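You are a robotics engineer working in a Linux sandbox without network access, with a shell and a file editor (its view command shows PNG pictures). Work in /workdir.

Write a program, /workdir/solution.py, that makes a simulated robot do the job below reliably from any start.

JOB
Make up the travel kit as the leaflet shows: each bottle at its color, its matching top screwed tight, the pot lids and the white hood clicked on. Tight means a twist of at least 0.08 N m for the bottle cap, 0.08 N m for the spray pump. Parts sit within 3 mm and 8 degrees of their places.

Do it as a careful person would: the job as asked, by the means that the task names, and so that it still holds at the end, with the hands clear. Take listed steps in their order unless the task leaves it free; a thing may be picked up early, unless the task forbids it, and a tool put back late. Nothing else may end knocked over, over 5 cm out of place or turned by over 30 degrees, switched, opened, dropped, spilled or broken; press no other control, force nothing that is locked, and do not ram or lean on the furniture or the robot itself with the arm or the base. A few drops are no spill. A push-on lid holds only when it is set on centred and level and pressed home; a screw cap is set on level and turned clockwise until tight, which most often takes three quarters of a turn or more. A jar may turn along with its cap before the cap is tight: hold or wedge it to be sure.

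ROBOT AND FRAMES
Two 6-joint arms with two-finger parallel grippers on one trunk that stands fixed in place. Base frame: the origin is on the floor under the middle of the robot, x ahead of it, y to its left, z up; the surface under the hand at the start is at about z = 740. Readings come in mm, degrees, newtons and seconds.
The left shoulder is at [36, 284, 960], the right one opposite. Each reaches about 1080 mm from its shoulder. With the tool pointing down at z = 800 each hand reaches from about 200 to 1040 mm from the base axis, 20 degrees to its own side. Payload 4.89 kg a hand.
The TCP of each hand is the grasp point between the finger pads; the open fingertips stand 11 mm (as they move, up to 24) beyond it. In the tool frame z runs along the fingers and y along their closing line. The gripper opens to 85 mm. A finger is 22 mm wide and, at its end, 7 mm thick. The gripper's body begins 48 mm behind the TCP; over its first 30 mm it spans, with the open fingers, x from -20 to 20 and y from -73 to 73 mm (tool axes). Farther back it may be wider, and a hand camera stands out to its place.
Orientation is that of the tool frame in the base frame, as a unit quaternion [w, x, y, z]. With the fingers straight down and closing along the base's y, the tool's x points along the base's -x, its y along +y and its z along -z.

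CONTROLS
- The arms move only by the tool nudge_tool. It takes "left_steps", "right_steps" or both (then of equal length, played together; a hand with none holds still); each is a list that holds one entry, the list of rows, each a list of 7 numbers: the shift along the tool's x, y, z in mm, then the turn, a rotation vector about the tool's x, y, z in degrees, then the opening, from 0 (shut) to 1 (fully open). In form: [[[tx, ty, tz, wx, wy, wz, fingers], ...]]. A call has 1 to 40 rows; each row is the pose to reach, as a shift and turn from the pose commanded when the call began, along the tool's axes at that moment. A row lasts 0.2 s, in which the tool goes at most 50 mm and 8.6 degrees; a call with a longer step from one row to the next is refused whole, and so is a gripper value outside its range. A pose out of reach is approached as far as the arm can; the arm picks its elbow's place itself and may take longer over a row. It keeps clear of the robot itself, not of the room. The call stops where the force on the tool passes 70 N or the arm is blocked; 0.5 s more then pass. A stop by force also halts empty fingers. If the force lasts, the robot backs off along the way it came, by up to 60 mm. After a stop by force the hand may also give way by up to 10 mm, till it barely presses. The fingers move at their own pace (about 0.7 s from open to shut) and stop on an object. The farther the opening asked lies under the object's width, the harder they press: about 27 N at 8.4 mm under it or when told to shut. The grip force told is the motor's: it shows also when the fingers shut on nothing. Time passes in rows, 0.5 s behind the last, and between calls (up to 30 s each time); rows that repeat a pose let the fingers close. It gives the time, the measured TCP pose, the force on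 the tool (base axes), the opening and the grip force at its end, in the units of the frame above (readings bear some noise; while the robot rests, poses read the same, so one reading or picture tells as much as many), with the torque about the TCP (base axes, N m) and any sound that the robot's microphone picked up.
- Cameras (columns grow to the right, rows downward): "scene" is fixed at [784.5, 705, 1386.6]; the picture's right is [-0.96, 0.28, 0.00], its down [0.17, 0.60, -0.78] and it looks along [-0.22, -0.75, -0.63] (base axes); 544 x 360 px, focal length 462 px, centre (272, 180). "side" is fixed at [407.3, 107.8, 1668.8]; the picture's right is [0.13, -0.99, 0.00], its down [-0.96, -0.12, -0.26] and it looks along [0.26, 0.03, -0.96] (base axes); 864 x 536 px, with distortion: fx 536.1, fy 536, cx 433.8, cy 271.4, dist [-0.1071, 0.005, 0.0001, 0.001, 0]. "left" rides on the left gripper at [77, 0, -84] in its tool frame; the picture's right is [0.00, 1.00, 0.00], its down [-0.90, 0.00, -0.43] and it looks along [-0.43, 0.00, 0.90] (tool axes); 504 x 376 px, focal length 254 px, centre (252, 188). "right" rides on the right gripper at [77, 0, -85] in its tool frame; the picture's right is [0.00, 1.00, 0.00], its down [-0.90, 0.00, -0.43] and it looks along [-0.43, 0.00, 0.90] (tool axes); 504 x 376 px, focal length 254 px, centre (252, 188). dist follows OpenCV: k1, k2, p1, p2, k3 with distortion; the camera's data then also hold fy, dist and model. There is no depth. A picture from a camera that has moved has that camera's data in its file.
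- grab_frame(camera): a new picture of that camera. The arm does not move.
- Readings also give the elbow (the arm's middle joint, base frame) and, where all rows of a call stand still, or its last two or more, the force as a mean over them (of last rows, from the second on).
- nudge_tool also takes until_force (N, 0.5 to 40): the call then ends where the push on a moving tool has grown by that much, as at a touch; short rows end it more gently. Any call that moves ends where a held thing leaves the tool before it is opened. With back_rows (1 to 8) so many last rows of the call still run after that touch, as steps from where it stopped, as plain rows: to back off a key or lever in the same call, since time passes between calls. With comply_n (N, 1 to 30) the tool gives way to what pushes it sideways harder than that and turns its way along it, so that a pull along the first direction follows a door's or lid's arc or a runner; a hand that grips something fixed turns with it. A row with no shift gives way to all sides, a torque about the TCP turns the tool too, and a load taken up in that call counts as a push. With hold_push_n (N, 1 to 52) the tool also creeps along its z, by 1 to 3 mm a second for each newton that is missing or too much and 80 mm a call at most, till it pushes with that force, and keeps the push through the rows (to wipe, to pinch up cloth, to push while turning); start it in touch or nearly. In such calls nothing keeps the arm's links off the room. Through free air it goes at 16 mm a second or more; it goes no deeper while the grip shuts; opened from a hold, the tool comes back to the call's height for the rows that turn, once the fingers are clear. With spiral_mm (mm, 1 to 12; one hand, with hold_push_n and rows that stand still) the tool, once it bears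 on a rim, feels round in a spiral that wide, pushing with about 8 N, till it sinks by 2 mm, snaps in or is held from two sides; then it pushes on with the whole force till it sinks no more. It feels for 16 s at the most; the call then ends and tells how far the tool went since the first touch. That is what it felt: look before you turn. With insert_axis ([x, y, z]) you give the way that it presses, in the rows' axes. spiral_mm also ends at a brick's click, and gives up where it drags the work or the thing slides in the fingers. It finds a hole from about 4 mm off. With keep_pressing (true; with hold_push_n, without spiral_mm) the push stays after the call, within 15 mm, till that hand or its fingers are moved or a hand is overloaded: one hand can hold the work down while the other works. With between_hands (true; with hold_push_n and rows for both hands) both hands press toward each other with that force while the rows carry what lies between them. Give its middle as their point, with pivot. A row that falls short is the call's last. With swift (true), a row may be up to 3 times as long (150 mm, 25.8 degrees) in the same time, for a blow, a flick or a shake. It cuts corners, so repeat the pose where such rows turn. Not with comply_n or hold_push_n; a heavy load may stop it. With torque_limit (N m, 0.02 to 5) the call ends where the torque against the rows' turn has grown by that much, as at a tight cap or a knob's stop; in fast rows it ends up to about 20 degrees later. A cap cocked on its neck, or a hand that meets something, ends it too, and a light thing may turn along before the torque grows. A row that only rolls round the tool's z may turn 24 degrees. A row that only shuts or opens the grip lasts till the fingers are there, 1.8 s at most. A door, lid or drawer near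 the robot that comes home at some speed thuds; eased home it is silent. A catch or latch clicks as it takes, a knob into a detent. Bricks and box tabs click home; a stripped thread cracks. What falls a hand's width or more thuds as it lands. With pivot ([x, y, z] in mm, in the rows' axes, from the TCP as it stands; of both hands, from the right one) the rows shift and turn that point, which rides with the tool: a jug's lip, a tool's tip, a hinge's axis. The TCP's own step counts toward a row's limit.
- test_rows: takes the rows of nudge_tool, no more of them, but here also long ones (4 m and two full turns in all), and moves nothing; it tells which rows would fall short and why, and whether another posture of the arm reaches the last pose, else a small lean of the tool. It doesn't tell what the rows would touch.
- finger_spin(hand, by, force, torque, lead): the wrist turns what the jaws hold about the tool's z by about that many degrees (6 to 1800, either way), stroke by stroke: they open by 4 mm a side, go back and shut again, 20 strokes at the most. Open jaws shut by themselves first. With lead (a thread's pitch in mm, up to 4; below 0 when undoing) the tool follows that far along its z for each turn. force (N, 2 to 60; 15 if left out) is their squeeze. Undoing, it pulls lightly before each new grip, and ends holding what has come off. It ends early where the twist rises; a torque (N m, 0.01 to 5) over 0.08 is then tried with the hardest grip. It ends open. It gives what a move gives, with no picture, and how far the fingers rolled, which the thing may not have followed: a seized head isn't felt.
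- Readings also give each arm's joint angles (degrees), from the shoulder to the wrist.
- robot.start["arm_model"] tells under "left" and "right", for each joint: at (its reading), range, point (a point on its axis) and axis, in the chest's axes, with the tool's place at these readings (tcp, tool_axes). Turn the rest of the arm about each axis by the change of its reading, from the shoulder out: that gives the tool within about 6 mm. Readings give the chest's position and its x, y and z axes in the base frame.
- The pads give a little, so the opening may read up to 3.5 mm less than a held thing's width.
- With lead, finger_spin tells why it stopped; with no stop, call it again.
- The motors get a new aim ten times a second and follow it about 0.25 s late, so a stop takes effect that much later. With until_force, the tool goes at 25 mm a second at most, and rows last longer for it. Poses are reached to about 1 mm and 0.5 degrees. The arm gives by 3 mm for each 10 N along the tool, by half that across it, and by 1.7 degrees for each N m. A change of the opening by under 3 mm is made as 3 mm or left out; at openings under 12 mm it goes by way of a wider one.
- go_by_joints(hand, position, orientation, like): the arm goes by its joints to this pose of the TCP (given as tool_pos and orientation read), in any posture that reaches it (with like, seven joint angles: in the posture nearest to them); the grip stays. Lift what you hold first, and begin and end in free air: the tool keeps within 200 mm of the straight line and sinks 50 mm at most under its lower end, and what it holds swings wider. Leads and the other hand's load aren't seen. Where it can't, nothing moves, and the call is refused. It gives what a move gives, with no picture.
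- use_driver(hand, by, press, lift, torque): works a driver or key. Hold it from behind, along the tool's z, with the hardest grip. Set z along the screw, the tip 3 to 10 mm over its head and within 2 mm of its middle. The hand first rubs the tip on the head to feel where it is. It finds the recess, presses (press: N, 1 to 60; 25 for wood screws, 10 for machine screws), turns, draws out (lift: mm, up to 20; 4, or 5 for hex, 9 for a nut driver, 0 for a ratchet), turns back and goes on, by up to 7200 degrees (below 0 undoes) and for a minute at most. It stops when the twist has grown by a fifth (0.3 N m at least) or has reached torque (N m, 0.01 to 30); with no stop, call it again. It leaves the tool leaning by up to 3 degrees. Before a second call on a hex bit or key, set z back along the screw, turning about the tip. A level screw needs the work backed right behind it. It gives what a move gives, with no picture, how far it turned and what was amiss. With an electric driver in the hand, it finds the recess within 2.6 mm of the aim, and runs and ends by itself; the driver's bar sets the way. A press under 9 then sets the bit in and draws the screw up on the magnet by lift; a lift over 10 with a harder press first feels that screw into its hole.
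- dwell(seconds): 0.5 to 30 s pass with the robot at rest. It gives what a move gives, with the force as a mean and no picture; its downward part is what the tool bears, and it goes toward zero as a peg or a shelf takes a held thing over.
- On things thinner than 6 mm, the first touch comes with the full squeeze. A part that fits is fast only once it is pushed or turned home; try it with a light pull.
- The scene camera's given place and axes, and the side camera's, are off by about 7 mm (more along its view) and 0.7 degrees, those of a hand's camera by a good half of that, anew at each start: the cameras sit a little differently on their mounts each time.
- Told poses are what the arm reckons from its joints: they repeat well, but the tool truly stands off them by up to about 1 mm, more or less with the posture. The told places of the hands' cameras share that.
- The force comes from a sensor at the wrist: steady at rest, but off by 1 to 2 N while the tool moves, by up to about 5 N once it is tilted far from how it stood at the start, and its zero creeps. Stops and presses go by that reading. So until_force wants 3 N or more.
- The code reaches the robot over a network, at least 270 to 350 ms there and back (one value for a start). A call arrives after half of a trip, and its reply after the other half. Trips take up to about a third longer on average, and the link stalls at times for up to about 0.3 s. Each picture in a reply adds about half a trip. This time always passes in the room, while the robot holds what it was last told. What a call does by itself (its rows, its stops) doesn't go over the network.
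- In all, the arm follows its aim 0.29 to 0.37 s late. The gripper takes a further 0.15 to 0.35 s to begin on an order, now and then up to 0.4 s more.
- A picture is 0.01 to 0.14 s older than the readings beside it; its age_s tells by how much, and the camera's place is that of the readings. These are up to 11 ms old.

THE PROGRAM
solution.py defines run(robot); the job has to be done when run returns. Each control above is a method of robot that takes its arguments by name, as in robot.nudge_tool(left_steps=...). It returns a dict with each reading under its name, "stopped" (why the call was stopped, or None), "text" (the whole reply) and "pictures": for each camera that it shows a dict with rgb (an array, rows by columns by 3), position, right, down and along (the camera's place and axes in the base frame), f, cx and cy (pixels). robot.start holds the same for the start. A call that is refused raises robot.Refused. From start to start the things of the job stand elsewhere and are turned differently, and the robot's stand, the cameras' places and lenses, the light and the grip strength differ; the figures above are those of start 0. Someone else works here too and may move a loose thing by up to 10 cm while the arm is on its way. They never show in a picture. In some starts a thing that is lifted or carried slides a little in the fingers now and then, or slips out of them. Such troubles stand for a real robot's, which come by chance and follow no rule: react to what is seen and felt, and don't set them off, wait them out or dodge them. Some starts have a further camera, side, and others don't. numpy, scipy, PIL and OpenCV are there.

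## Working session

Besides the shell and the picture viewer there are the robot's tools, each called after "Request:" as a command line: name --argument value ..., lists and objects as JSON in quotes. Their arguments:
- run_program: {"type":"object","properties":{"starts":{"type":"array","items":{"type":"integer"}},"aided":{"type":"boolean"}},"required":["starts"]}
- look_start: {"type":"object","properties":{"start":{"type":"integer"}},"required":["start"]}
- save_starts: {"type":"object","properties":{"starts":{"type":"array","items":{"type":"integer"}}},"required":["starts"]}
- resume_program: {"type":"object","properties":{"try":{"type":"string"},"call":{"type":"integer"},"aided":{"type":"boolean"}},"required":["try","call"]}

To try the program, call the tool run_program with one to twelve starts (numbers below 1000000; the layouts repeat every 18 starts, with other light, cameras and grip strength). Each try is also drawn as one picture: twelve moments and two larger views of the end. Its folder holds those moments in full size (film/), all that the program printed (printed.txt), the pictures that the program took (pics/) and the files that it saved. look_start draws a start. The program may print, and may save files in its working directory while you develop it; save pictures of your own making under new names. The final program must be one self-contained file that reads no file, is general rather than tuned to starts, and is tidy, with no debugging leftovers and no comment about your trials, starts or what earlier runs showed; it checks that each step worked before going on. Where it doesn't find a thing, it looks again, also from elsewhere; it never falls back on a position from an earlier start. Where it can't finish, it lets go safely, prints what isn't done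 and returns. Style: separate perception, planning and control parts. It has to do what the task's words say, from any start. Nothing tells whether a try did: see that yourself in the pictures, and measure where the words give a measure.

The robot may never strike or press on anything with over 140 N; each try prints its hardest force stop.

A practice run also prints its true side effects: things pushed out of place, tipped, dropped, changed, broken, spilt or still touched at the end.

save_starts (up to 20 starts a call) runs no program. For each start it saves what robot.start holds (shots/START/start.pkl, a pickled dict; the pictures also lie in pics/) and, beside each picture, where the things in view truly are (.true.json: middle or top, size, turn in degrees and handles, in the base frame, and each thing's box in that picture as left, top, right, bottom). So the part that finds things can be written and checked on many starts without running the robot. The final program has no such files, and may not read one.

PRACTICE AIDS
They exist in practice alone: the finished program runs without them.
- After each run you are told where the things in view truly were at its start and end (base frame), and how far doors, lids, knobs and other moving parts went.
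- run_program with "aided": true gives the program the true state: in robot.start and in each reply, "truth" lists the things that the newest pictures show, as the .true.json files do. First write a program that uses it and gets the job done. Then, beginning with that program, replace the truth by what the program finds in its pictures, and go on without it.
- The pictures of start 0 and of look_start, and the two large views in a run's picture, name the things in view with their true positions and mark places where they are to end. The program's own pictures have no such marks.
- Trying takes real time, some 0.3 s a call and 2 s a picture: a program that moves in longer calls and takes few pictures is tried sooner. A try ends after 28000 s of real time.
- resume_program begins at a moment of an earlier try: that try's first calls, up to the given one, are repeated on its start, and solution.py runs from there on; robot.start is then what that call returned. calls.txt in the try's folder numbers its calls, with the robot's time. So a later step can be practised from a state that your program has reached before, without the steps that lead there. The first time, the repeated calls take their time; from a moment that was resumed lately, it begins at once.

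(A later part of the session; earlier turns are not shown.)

Request:
run_program --starts '[4,5,10,12]' --aided true

```text
start 4: the program ran to its end; ended at 908 s after 343 calls; force stops 0; side effects: none; picture: runs/015_start4/film.png
truly, at the start (base frame, mm): square shampoo bottle middle [745.0, 85.0, 779.0], turned -107.0 degrees; square lotion bottle middle [627.0, 91.0, 779.0], turned -110.0 degrees; square spray bottle middle [697.0, 13.0, 779.0], turned 63.0 degrees; little pot middle [628.0, 179.0, 753.0], turned -46.0 degrees; little pot middle [547.0, 138.0, 753.0], turned 178.0 degrees; little funnel middle [688.0, 243.0, 762.0], turned -145.0 degrees; bottle cap middle [426.0, -15.0, 748.0], turned -42.0 degrees; bottle cap middle [499.0, 41.0, 748.0], turned 65.0 degrees; spray pump middle [506.0, -185.0, 753.0], turned -164.0 degrees; pump hood middle [445.0, -160.0, 752.0], turned -2.0 degrees; pot lid middle [355.0, -48.0, 746.0], turned 146.0 degrees; pot lid middle [444.0, -85.0, 746.0], turned -47.0 degrees; travel kit leaflet middle [717.0, -181.0, 873.0], turned -135.0 degrees; kit caddy middle [578.0, -42.0, 754.0], turned -135.0 degrees; filter cap middle [877.0, 272.0, 884.0], turned -70.0 degrees
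truly, at the end (base frame, mm): square shampoo bottle middle [633.0, -22.0, 785.0], turned -137.0 degrees; square lotion bottle middle [595.0, -60.0, 785.0], turned -135.0 degrees; square spray bottle middle [557.0, -98.0, 785.0], turned 45.0 degrees; little pot middle [517.0, -59.0, 771.0], turned -168.0 degrees; little pot middle [592.0, 18.0, 771.0], turned 28.0 degrees; little funnel middle [554.0, -20.0, 775.0], turned 154.0 degrees; bottle cap middle [633.0, -22.0, 821.0], turned -173.0 degrees; bottle cap middle [595.0, -60.0, 821.0], turned -85.0 degrees; spray pump middle [557.0, -98.0, 804.0], turned -156.0 degrees; pump hood middle [557.0, -98.0, 842.0], turned 134.0 degrees; pot lid middle [516.0, -59.0, 785.0], turned -69.0 degrees; pot lid middle [592.0, 18.0, 784.0], turned 56.0 degrees
teal bottle: the caddy is not where it was; looking again
hood: the hood is not where it was; looking again
The travel kit is made up.
cpu 41

start 5: the program ran to its end; ended at 844 s after 303 calls; force stops 0; side effects: none; picture: runs/015_start5/film.png
truly, at the start (base frame, mm): square shampoo bottle middle [776.0, 138.0, 779.0], turned -131.0 degrees; square lotion bottle middle [641.0, 148.0, 779.0], turned 178.0 degrees; square spray bottle middle [689.0, 86.0, 779.0], turned -140.0 degrees; little pot middle [578.0, 292.0, 753.0], turned 126.0 degrees; little pot middle [587.0, 190.0, 753.0], turned 75.0 degrees; little funnel middle [715.0, 173.0, 762.0], turned -25.0 degrees; bottle cap middle [346.0, -2.0, 748.0], turned -14.0 degrees; bottle cap middle [486.0, 119.0, 748.0], turned -60.0 degrees; spray pump middle [473.0, -146.0, 788.0], turned -135.0 degrees; pump hood middle [538.0, -109.0, 752.0], turned -129.0 degrees;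 pot lid middle [408.0, 52.0, 746.0], turned -159.0 degrees; pot lid middle [454.0, -46.0, 746.0], turned -139.0 degrees; travel kit leaflet middle [717.0, -110.0, 873.0], turned -135.0 degrees; filter cap middle [877.0, 342.0, 884.0], turned -70.0 degrees; lint basket middle [877.0, 342.0, 883.0], turned -135.0 degrees; scrap tray middle [806.0, 229.0, 753.0], turned -135.0 degrees
truly, at the end (base frame, mm): square shampoo bottle middle [634.0, 49.0, 785.0], turned -45.0 degrees; square lotion bottle middle [596.0, 10.0, 785.0], turned -47.0 degrees; square spray bottle middle [558.0, -28.0, 785.0], turned 45.0 degrees; little pot middle [518.0, 11.0, 771.0], turned -3.0 degrees; little pot middle [594.0, 88.0, 771.0], turned -19.0 degrees; little funnel middle [556.0, 50.0, 775.0], turned 179.0 degrees; bottle cap middle [634.0, 49.0, 821.0], turned 117.0 degrees; bottle cap middle [596.0, 10.0, 821.0], turned 153.0 degrees; spray pump middle [558.0, -28.0, 804.0], turned 166.0 degrees; pump hood middle [558.0, -28.0, 842.0], turned -150.0 degrees; pot lid middle [594.0, 88.0, 784.0], turned 40.0 degrees; pot lid middle [518.0, 11.0, 784.0], turned 130.0 degrees
The travel kit is made up.
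cpu 39

start 10: the program ran to its end; ended at 32 s after 13 calls; force stops 0; side effects: none; picture: runs/015_start10/film.png
truly, at the start (base frame, mm): square shampoo bottle middle [764.0, 51.0, 779.0], turned 66.0 degrees; square lotion bottle middle [556.0, 40.0, 779.0], turned -52.0 degrees; square spray bottle middle [691.0, 35.0, 779.0], turned 47.0 degrees; little pot middle [639.0, 100.0, 753.0], turned -158.0 degrees; little pot middle [588.0, 144.0, 753.0], turned -33.0 degrees; little funnel middle [758.0, 180.0, 762.0], turned 162.0 degrees; bottle cap middle [489.0, -123.0, 748.0], turned -86.0 degrees; bottle cap middle [507.0, -42.0, 748.0], turned 178.0 degrees; spray pump middle [502.0, -188.0, 753.0], turned -134.0 degrees; pump hood middle [545.0, -187.0, 752.0], turned -126.0 degrees; pot lid middle [461.0, 22.0, 746.0], turned 84.0 degrees; pot lid middle [406.0, -107.0, 746.0], turned 88.0 degrees; travel kit leaflet middle [748.0, -225.0, 873.0], turned -135.0 degrees; filter cap middle [912.0, 236.0, 884.0], turned -70.0 degrees; lint basket middle [912.0, 236.0, 883.0], turned -135.0 degrees; kit caddy middle [613.0, -77.0, 754.0], turned -135.0 degrees
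truly, at the end (base frame, mm): square shampoo bottle middle [764.0, 51.0, 779.0], turned 66.0 degrees; square lotion bottle middle [556.0, 40.0, 779.0], turned -52.0 degrees; square spray bottle middle [691.0, 35.0, 779.0], turned 47.0 degrees; little pot middle [639.0, 100.0, 753.0], turned -158.0 degrees; little pot middle [588.0, 144.0, 753.0], turned -33.0 degrees; little funnel middle [758.0, 180.0, 762.0], turned 162.0 degrees; bottle cap middle [489.0, -123.0, 748.0], turned -86.0 degrees; bottle cap middle [507.0, -42.0, 748.0], turned 178.0 degrees; spray pump middle [502.0, -188.0, 753.0], turned -134.0 degrees; pump hood middle [545.0, -187.0, 752.0], turned -126.0 degrees; pot lid middle [461.0, 22.0, 746.0], turned 84.0 degrees; pot lid middle [406.0, -107.0, 746.0], turned 88.0 degrees; kit caddy middle [613.0, -77.0, 754.0], turned -135.0 degrees; travel kit leaflet middle [748.0, -225.0, 873.0], turned -135.0 degrees
Stopped: the caddy does not show from close by
Not done: teal bottle, yellow bottle, pink bottle, teal cap, yellow cap, spray pump, hood, pot, pot, pot lid, pot lid, funnel
cpu 5

start 12: the program ran to its end; ended at 900 s after 311 calls; force stops 0; side effects: none; picture: runs/015_start12/film.png
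truly, at the start (base frame, mm): square shampoo bottle middle [829.0, -19.0, 779.0], turned -35.0 degrees; square lotion bottle middle [723.0, -8.0, 779.0], turned 123.0 degrees; square spray bottle middle [784.0, -63.0, 779.0], turned -38.0 degrees; little pot middle [736.0, 95.0, 753.0], turned -156.0 degrees; little pot middle [632.0, -55.0, 753.0], turned -38.0 degrees; little funnel middle [799.0, 45.0, 762.0], turned 47.0 degrees; bottle cap middle [546.0, -230.0, 748.0], turned -61.0 degrees; bottle cap middle [666.0, 37.0, 748.0], turned -153.0 degrees; spray pump middle [618.0, -242.0, 753.0], turned -119.0 degrees; pump hood middle [648.0, -275.0, 752.0], turned -147.0 degrees; pot lid middle [495.0, -107.0, 746.0], turned -153.0 degrees; pot lid middle [447.0, -174.0, 746.0], turned -159.0 degrees; travel kit leaflet middle [821.0, -296.0, 873.0], turned -136.0 degrees; kit caddy middle [684.0, -148.0, 754.0], turned -135.0 degrees; scrap tray middle [912.0, 52.0, 753.0], turned -135.0 degrees; filter cap middle [983.0, 165.0, 884.0], turned -70.0 degrees
truly, at the end (base frame, mm): square shampoo bottle middle [740.0, -128.0, 785.0], turned -135.0 degrees; square lotion bottle middle [701.0, -166.0, 785.0], turned -135.0 degrees; square spray bottle middle [663.0, -204.0, 785.0], turned 133.0 degrees; little pot middle [624.0, -164.0, 771.0], turned -95.0 degrees; little pot middle [700.0, -88.0, 771.0], turned -81.0 degrees; little funnel middle [662.0, -127.0, 775.0], turned -77.0 degrees; bottle cap middle [740.0, -128.0, 821.0], turned -90.0 degrees; bottle cap middle [701.0, -166.0, 821.0], turned 31.0 degrees; spray pump middle [663.0, -204.0, 804.0], turned 144.0 degrees; pump hood middle [663.0, -204.0, 842.0], turned 98.0 degrees; pot lid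 middle [700.0, -88.0, 784.0], turned 79.0 degrees; pot lid middle [624.0, -164.0, 784.0], turned 30.0 degrees
pot: the pot is not where it was; looking again
The travel kit is made up.
cpu 41
```

```bash
cd /workdir; ls; ls runs | tail -20; wc -l src/*.py; ls dev; cat runs/015_start10/log.txt; ls runs/015_start10 runs/015_start10/pics
```

```text
dev
pics
runs
shots
solution.py
src
start0
tmp
011_start20
011_start21
011_start22
011_start23
011_start24
011_start25
011_start26
011_start27
011_start28
011_start29
012_start18
013_start18
014_start1
014_start3
014_start4
014_start5
015_start10
015_start12
015_start4
015_start5
  112 src/a_geometry.py
  353 src/b_models.py
  276 src/c1_perception.py
  194 src/c2_search.py
  357 src/d_planning.py
  131 src/e_control.py
  470 src/f_job.py
 1893 total
base.py
build.py
dims.py
e2.py
e3.py
e4.py
e5.py
e6.py
e7.py
ed.py
hook.py
lib.py
m1.py
m2.py
m3.py
m4.py
mont.py
rec1.py
sim.py
[13 31] SETBACK the caddy does not show from close by
runs/015_start10:
calls.txt
film
film.png
log.txt
pics
printed.txt
rec.pkl
solution.py

runs/015_start10/pics:
000_left.json
000_left.png
000_right.json
000_right.png
000_scene.json
000_scene.png
000_side.json
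000_side.png
004_right.json
004_right.png
007_right.json
007_right.png
009_right.json
009_right.png
012_right.json
012_right.png
015_right.json
015_right.png
017_right.json
017_right.png
```

```bash
cd /workdir; cat src/a_geometry.py src/b_models.py
```

```text
"""Make up the travel kit as its leaflet shows.

The program finds the caddy, calibrates both hand cameras on it and finds the loose parts by
fitting their shapes to its pictures. It then takes the leaflet's steps in order. Every attempt
begins with a look, so a part that was moved or has slipped is found again and taken as it lies.

Sections: geometry, models, perception, planning, control, the job.
Lengths are in mm, angles in degrees; a pose is a 4 x 4 matrix in the base frame.
"""
import contextlib
import itertools
from dataclasses import dataclass, field, replace
from functools import cached_property, lru_cache

import cv2
import numpy as np
from scipy.spatial.transform import Rotation

# ======================================================================================
# Geometry
# ======================================================================================

X, Y, Z = np.eye(3)


def make_pose(rotation=np.eye(3), position=(0, 0, 0)):
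    pose = np.eye(4)
    pose[:3, :3] = rotation
    pose[:3, 3] = position
    return pose


def shift(offset):
    return make_pose(position=offset)


def turn(axis, angle=1.0):
    return make_pose(Rotation.from_rotvec(np.multiply(axis, angle), degrees=True).as_matrix())


def inverse(pose):
    return np.linalg.inv(pose)


def transform(pose, points):
    """Points taken through a pose, or through each of a stack of poses."""
    if np.ndim(points) == 1:
        return pose[..., :3, :3] @ points + pose[..., :3, 3]
    return points @ np.swapaxes(pose[..., :3, :3], -1, -2) + pose[..., None, :3, 3]


def raised(pose, height):
    return shift(Z * height) @ pose


def turned_about(pose, point, rotation_vector):
    return shift(point) @ turn(rotation_vector) @ shift(-point) @ pose


def rotation_vector(pose):
    return Rotation.from_matrix(pose[..., :3, :3]).as_rotvec(degrees=True)


def length(vectors):
    return np.linalg.norm(vectors, axis=-1)


def unit(vectors):
    return vectors / np.maximum(length(vectors), 1e-9)[..., None]


def azimuth(vectors):
    return np.degrees(np.arctan2(vectors[..., 1], vectors[..., 0]))


def angle_between(a, b):
    return np.degrees(np.arccos(np.clip(np.sum(unit(a) * unit(b), axis=-1), -1, 1)))


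def wrapped(angle):
    return (angle + 180) % 360 - 180


def swing(a, b):
    """The rotation vector of the least turn that takes direction a to direction b."""
    return unit(np.cross(a, b)) * angle_between(a, b)


def pointing_down(yaw, pitch=0.0):
    """A tool pose with the fingers down and the camera toward yaw, pitched about the tool's y."""
    return turn(Z, yaw) @ turn(X, 180) @ turn(Y, pitch)


def lean_and_yaw(tool):
    """Split a tool's orientation into a lean away from straight down and a yaw."""
    lean = swing(-Z, tool[:3, 2])
    return lean, azimuth((turn(-lean) @ tool)[:3, 0])


def along_outline(corners, spacing, closed=True):
    """Evenly spaced points on a polyline, their directions and the sides they lie on."""
    corners = np.asarray(corners, float)
    if closed:
        corners = np.vstack([corners, corners[:1]])
    sides = np.diff(corners, axis=0)
    ends = np.cumsum(length(sides))
    count = max(1, round(ends[-1] / spacing))
    run = (np.arange(count) + 0.5) * ends[-1] / count
    side = np.minimum(np.searchsorted(ends, run), len(sides) - 1)
    directions = unit(sides[side])
    return corners[side + 1] - directions * (ends[side] - run)[:, None], directions, side


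# ======================================================================================
# Models: the kit
# ======================================================================================

QUARTERS = np.radians(np.concatenate([np.linspace(a, a + 90, 12) for a in (0, 90, 180, 270)]))
QUADRANTS = np.repeat([(1, 1), (-1, 1), (-1, -1), (1, -1)], 12, axis=0)


def section(height, half_x, corner=None, half_y=None):
    """A rounded rectangle at a height; with only a half width given, a circle."""
    return height, half_x, half_y or half_x, half_x if corner is None else corner


def section_outline(height, half_x, half_y, corner):
    flat = QUADRANTS * (half_x - corner, half_y - corner)
    flat = flat + corner * np.c_[np.cos(QUARTERS), np.sin(QUARTERS)]
    return np.c_[flat, np.full(len(flat), height)]


def mark(outline, placement=np.eye(4), facing=Z, weight=1.0):
    """A closed line drawn on a face: a mouth, a rim or a label."""
    return transform(placement, section_outline(*outline)), placement[:3, :3] @ facing, weight


class Shape:
    """A solid lofted through sections stacked along its own z, with lines marked on its faces.

    colours names the colour of each band between two sections; patches, if given, are the points,
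    normals and colours to look for instead. What is lower than sunk does not show.
    """

    SPACING = 2.5

    def __init__(self, sections, colours, marks=(), patches=None, sunk=0.0):
        self.sections = np.array(sections, float)
        self.height = self.sections[-1, 0]
        self.middle = Z * self.height / 2
        self.is_round = bool(np.all(self.sections[:, 1] == self.sections[:, 3]))
        self.colours = [colours] * (len(sections) - 1) if isinstance(colours, str) else colours
        self.rings = np.array([section_outline(*s) for s in self.sections])
        self.corners = self.rings.reshape(-1, 3)
        self.radius = length(self.corners - self.middle).max()
        self.marks, self.patches, self.sunk = marks, patches, sunk

    @cached_property
    def facet_normals(self):
        """Normals by band and facet, with the foot as the first band and the top as the last."""
        between = (QUARTERS + np.r_[QUARTERS[1:], 2 * np.pi]) / 2
        outward = np.c_[np.cos(between), np.sin(between)]
        extent = np.sum(self.rings[..., :2] * outward, axis=-1)
        rise = np.diff(self.sections[:, 0])[:, None, None]
        bands = unit(np.concatenate([outward * rise, -np.diff(extent, axis=0)[..., None]], -1))
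        level = np.tile(Z, (1, len(between), 1))
        return np.concatenate([-level, bands, level])

    @cached_property
    def edges(self):
        """Points that may show as an edge: place, direction, both faces' normals, weight.

        The weight holds where both faces are seen; on the outline every point counts in full.
        """
        normals, groups = self.facet_normals, []
        colours = [self.colours[0], *self.colours, self.colours[-1]]
        for i, ring in enumerate(self.rings):
            points, directions, side = along_outline(ring, self.SPACING)
            below, above = normals[i][side], normals[i + 1][side]
            weight = 0.4 * (angle_between(below, above) > 40) + 0.6 * (colours[i] != colours[i + 1])
            groups.append((points, directions, below, above, weight))
        for i, (low, high) in enumerate(zip(self.rings, self.rings[1:])):
            count = round((high[0, 2] - low[0, 2]) / self.SPACING)
            for part in (np.arange(count) + 0.5) / max(count, 1):
                groups.append((low + part * (high - low), unit(high - low), normals[i + 1],
                               np.roll(normals[i + 1], 1, axis=0), np.zeros(len(low))))
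        for outline, facing, weight in self.marks:
            points, directions, _ = along_outline(outline, self.SPACING)
            facing = np.tile(facing, (len(points), 1))
            groups.append((points, directions, facing, facing, np.full(len(points), weight)))
        columns = [np.concatenate(column) for column in zip(*groups)]
        return [column[columns[0][:, 2] >= self.sunk] for column in columns]

    def skin(self, spacing):
        """Points all over the surface, with their normals and colours."""
        rings = [self.rings[0] * (0, 0, 1), *self.rings, self.rings[-1] * (0, 0, 1)]
        colours = [self.colours[0], *self.colours, self.colours[-1]]
        groups = []
        for low, high, normals, colour in zip(rings, rings[1:], self.facet_normals, colours):
            count = max(1, round(length(high - low).max() / spacing))
            for part in (np.arange(count) + 0.5) / count:
                points, _, side = along_outline(low + part * (high - low), spacing)
                groups.append((points, normals[side], np.full(len(points), colour)))
        return [np.concatenate(column) for column in zip(*groups)]

    @cached_property
    def dense_skin(self):
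        return np.vstack([self.skin(1.0)[0], self.corners])

    @cached_property
    def coarse_skin(self):
        return self.skin(6.0)[0]

    @cached_property
    def paint(self):
        """The surface points whose colour tells this shape apart."""
        if self.patches is not None:
            return self.patches
        points, normals, colours = self.skin(self.radius / 7)
        keep = np.ones(len(points), bool)
        for outline, facing, _ in self.marks:
            if abs(facing[2]) < 0.5:
                keep &= ~np.all((points > outline.min(0) - 1) & (points < outline.max(0) + 1), 1)
        return points[keep], normals[keep], colours[keep]

    @cached_property
    def anchor(self):
        """The shape's most telling colour and the middle of what bears it."""
        points, _, names = self.paint
        name = min(set(names), key=lambda n: n == "white")
        return name, Z * points[names == name, 2].mean()

    def contains(self, points, margin=0.0):
        """Which points, given in the shape's own frame, lie deeper inside than margin."""
        heights = self.sections[:, 0] + 1e-6 * np.arange(len(self.sections))
        half_x, half_y, corner = (np.interp(points[..., 2], heights, column)
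                                  for column in self.sections[:, 1:].T)
        dx = np.abs(points[..., 0]) - half_x + corner
        dy = np.abs(points[..., 1]) - half_y + corner
        outside = (np.hypot(np.maximum(dx, 0), np.maximum(dy, 0))
                   + np.minimum(np.maximum(dx, dy), 0) - corner)
        return ((outside < -margin) & (points[..., 2] > margin)
                & (points[..., 2] < self.height - margin))


def bottle_shape(colour):
    labels = [mark(section(17, 10, 0.1, 11.2), turn(Z, yaw) @ shift(Z * 36.8) @ turn(Y, 90))
              for yaw in (0, 90, 180, 270)]
    return Shape([section(0, 16.8, 4.5), section(61.3, 16.8, 4.5), section(65, 12, 9),
                  section(65, 9.5), section(78, 9.5)],
                 colour, labels + [mark(section(78, 7.1))])


def top_shape(radius, height, mouth, colour):
    """A cap, lid or hood: a cylinder that is open below."""
    return Shape([section(0, radius), section(height, radius)], colour,
                 [mark(section(0, mouth), facing=-Z)])


def stand_shape(half_width, height):
    return Shape([section(0, half_width, 4), section(height, half_width, 4)], "white",
                 [mark(section(height, 4.6))])


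# The caddy's frame lies on the table under its middle; y points to the leaflet behind it.
CADDY_TOP = 28.0
BOTTLE_POCKETS = {"teal": (-54, 26, 6), "yellow": (0, 26, 6), "pink": (54, 26, 6)}
POT_POCKETS = ((-54, -30.5, 18), (54, -30.5, 18))
FUNNEL_HOLE = (0, -30.5, 13)
FENCE = Shape([section(0, 93, 1, 65), section(11, 93, 1, 65)], "white")


def caddy_shape():
    marks, patches = [], []
    for colour, (x, y, _) in BOTTLE_POCKETS.items():
        place = shift((x, y, CADDY_TOP))
        marks += [mark(section(0, half, 0.1), place) for half in (18.2, 22.3)]
        rim = along_outline(mark(section(0, 20.25, 0.1), place)[0], 8)[0]
        patches += [(point, Z, colour) for point in rim]
    for x, y, _ in POT_POCKETS:
        marks.append(mark(section(0, 20), shift((x, y, CADDY_TOP)), weight=0.6))
    marks.append(mark(section(0, 5), shift((*FUNNEL_HOLE[:2], CADDY_TOP)), weight=0.6))
    patches += [(np.array([x, y, CADDY_TOP]), Z, "dark")
                for x in range(-75, 76, 25) for y in (-48, -28, -8)]
    return Shape([section(0, 85, 8, 58), section(CADDY_TOP, 85, 8, 58)], "dark", marks,
                 [np.array(column) for column in zip(*patches)], sunk=FENCE.height + 4)


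CADDY = caddy_shape()
PUMP_STAND = stand_shape(17.7, 56)
FUNNEL_STAND = stand_shape(15, 14)
TRAY = Shape([section(0, 47, 11), section(26, 50, 11)], "red")


@dataclass(frozen=True)
class Hold:
    """A stretch of a part's axis, pinched across at its width there, or else by its two ends."""
    low: float
    high: float
    width: float
    by_ends: bool = False


def short_cylinder_holds(high, width, height=None):
    height = height or high
    return Hold(0, high, width), Hold(0, height, height, by_ends=True)


@dataclass(frozen=True, eq=False)
class Kind:
    """A kind of part: its shape, the tilts at which it rests, and its holds, the main one first."""
    name: str
    shape: Shape
    tilts: tuple
    holds: tuple
    stands_firm: bool = True

    @property
    def width(self):
        return self.holds[0].width


BOTTLES = {colour: Kind(f"{colour} bottle", bottle_shape(colour), (0, 90),
                        (Hold(0, 61, 34), Hold(68, 78, 20))) for colour in BOTTLE_POCKETS}
CAPS = {colour: Kind(f"{colour} cap", top_shape(13.05, 16.6, 10.8, colour), (0, 90, 180),
                     short_cylinder_holds(16.6, 26.6)) for colour in ("teal", "yellow")}
PUMP = Kind("spray pump", Shape(
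    [section(h, r) for h, r in ((0, 1.5), (38.5, 1.5), (45, 3.5), (52, 3.5), (52, 13.2),
                                (68.5, 13.2), (68.5, 9.3), (74.5, 9.3), (74.5, 6.5), (87.5, 6.5))],
    ["white"] * 3 + ["pink"] * 3 + ["white"] * 3),
    (90,), (Hold(52, 68.5, 26.6), Hold(76, 87.5, 13.2), Hold(0, 38, 3.5)), False)
HOOD = Kind("hood", top_shape(12, 23.6, 10, "white"), (0, 90, 180),
            short_cylinder_holds(23.6, 24.1))
POT = Kind("pot", Shape(
    [section(0, 18.55), section(20, 18.55), section(20, 17.15), section(26.6, 17.15)],
    "white", [mark(section(26.6, 14.2))]), (0, 90, 180), short_cylinder_holds(20, 37.1, 26.6))
LID = Kind("pot lid", top_shape(19.55, 12, 17.5, "blue"), (0, 90, 180),
           short_cylinder_holds(12, 39.5))
FUNNEL = Kind("funnel", Shape(
    [section(0, 4), section(17, 4), section(33, 16.7), section(44, 17.5)], "orange",
    [mark(section(44, 16), weight=0.7)]), (0, 69, 86, 180), (Hold(33, 44, 35),), False)


@dataclass(eq=False)
class Body:
    """A thing in the room, at the pose where it was last seen."""
    shape: Shape
    pose: np.ndarray
    kind: Kind = None

    @property
    def centre(self):
        return transform(self.pose, self.shape.middle)

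    @property
    def tilt(self):
        return angle_between(self.pose[:3, 2], Z)

    @property
    def heights(self):
        heights = transform(self.pose, self.shape.corners)[:, 2]
        return heights.min(), heights.max()


# ======================================================================================
# Models: the robot
# ======================================================================================

FULL_GAP = 85.0
CAMERA_ON_TOOL = make_pose(np.array([[0, -0.902, -0.431], [1, 0, 0], [0, -0.431, 0.902]]),
                           (77, 0, -84.5))


def fingertip(gap):
    """How far the fingertips stand beyond the TCP at an opening."""
    return np.sqrt(57.5 ** 2 - (gap / 2 - 5.5) ** 2) - 33


def finger_prisms(gap):
    """The convex pieces of the finger on the tool's +y side: (y, z) outline, half width in x."""
    y, z = gap / 2, fingertip(gap)
    crank = 56 + 0.2 * gap
    return [([(y, z), (y + 7.5, z), (y + 7.5, z - 38), (y, z - 38)], 11),
            ([(y + 7, z - 4), (y + 14, z - 9), (y + 15, z - 38), (y + 2, z - 50)], 11),
            ([(y + 2, z - 37), (y + 16, z - 34), (y + 34, z - 45), (y + 34, z - 56),
              (y + 2, z - 52)], 14),
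            ([(y + 1, z - 42), (y + 8, z - 37), (y + 15, z - 44), (20, -80), (5, -70)], 19.5),
            ([(y + 20, z - 50), (y + 34, z - 48), (crank + 3, -72), (crank, -92), (35, -92)], 14)]


@lru_cache(maxsize=None)
def finger_ends(gap):
    """The corners of the fingers' outer ends, in the tool frame."""
    tip = fingertip(gap)
    return np.array([(x, side * (gap / 2 + y), tip - back) for x in (-11, 11) for side in (1, -1)
                     for y, back in ((0, 0), (7.5, 0), (14, 9))])


@lru_cache(maxsize=None)
def gripper_points(gap):
    """Points on the gripper and its camera, in the tool frame."""
    groups = []
    for index, (outline, half) in enumerate(finger_prisms(gap)):
        spacing = 5 if index < 2 else 9
        flat = np.vstack([outline, along_outline(outline, spacing + 2)[0]])
        for x in np.linspace(-half, half, int(2 * half / spacing) + 1):
            groups += [np.c_[np.full(len(flat), x), flat * (side, 1)] for side in (1, -1)]
    blocks = [((-20, 20), (-38, 38), (-75, -48)), ((-30, 30), (-42, 42), (-100, -75)),
              ((-58, 42), (-42, 42), (-185, -100)), ((-58, -33), (-19, 19), (-100, -82)),
              ((42, 108), (-24, 24), (-125, -78))]
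    for block in blocks:
        axes = [np.linspace(a, b, int((b - a) / 14) + 2) for a, b in block]
        grid = np.array(list(itertools.product(*axes)))
        on_side = np.isin(grid[:, 0], block[0]) | np.isin(grid[:, 1], block[1])
        groups.append(grid[on_side | (grid[:, 2] == block[2][1])])
    return np.vstack(groups)


class ArmModel:
    """Closed-form kinematics of one arm in its working posture, elbow up."""

    UPPER_ARM, FOREARM, SIDEWAYS, WRIST_LINK, HAND = 425.0, 392.0, 134.0, 100.0, 242.0
    LIMITS = np.array([(-150, 150), (-80, 105), (14, 150), (-20, 215), (25, 155), (-168, 168)])
    BALL = unit(np.array([p for p in itertools.product((-1, 0, 1), (-1, 0, 1), (-1, 0)) if any(p)]))

    def __init__(self, side, start):
        self.mirror = np.array([1, -1 if side == "left" else 1, 1])
        self.base = np.add(start["chest position"], start["arm_model"][side]["point"][0])

    def solve(self, tools):
        """For a stack of tool poses: the joint angles, and the places of elbow and wrist joints."""
        x, z = tools[:, :3, 0] * self.mirror, tools[:, :3, 2] * self.mirror
        wrist = (tools[:, :3, 3] - self.base) * self.mirror - self.HAND * z
        with np.errstate(invalid="ignore"):
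            pan = np.radians(azimuth(wrist)) - np.arcsin(self.SIDEWAYS / length(wrist[:, :2]))
            out = np.c_[np.cos(pan), np.sin(pan), 0 * pan]
            across = np.cross(Z, out)
            link = unit(np.cross(z, across))
            knuckle = wrist - self.WRIST_LINK * link
            forearm_end = knuckle - self.SIDEWAYS * across
            span = length(forearm_end)
            a, b = self.UPPER_ARM, self.FOREARM
            bend = np.arccos((span ** 2 - a ** 2 - b ** 2) / (2 * a * b))
        lift = (np.arctan2(np.sum(forearm_end * out, 1), forearm_end[:, 2])
                - np.arctan2(b * np.sin(bend), a + b * np.cos(bend)))
        pitch = lift + bend + np.pi / 2 - np.arctan2(np.sum(link * out, 1), link[:, 2])
        roll = np.arctan2(np.sum(np.cross(x, link) * z, 1), -np.sum(link * x, 1))
        angles = np.degrees(np.c_[pan, lift, bend, pitch, np.arccos(np.sum(z * across, 1)), roll])
        elbow = a * (out * np.sin(lift)[:, None] + Z * np.cos(lift)[:, None])
        joints = np.stack([elbow, forearm_end, knuckle, wrist], axis=1)
        return angles, joints * self.mirror + self.base

    def slack(self, tools):
        """How far the joints stay from their limits at each pose; below 0 it is out of reach."""
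        angles = self.solve(tools)[0]
        room = np.minimum(angles - self.LIMITS[:, 0], self.LIMITS[:, 1] - angles).min(axis=1)
        return np.nan_to_num(room, nan=-90)

    def link_points(self, tools):
        """Points on the underside of the forearm and the wrist."""
        elbow, forearm_end, knuckle, wrist = np.nan_to_num(self.solve(tools)[1]).swapaxes(0, 1)
        centres = [wrist, knuckle, forearm_end, (wrist + knuckle) / 2]
        centres += [forearm_end + part * (elbow - forearm_end) for part in (0.2, 0.4)]
        return np.concatenate([centre[:, None] + 62 * self.BALL for centre in centres], axis=1)
```

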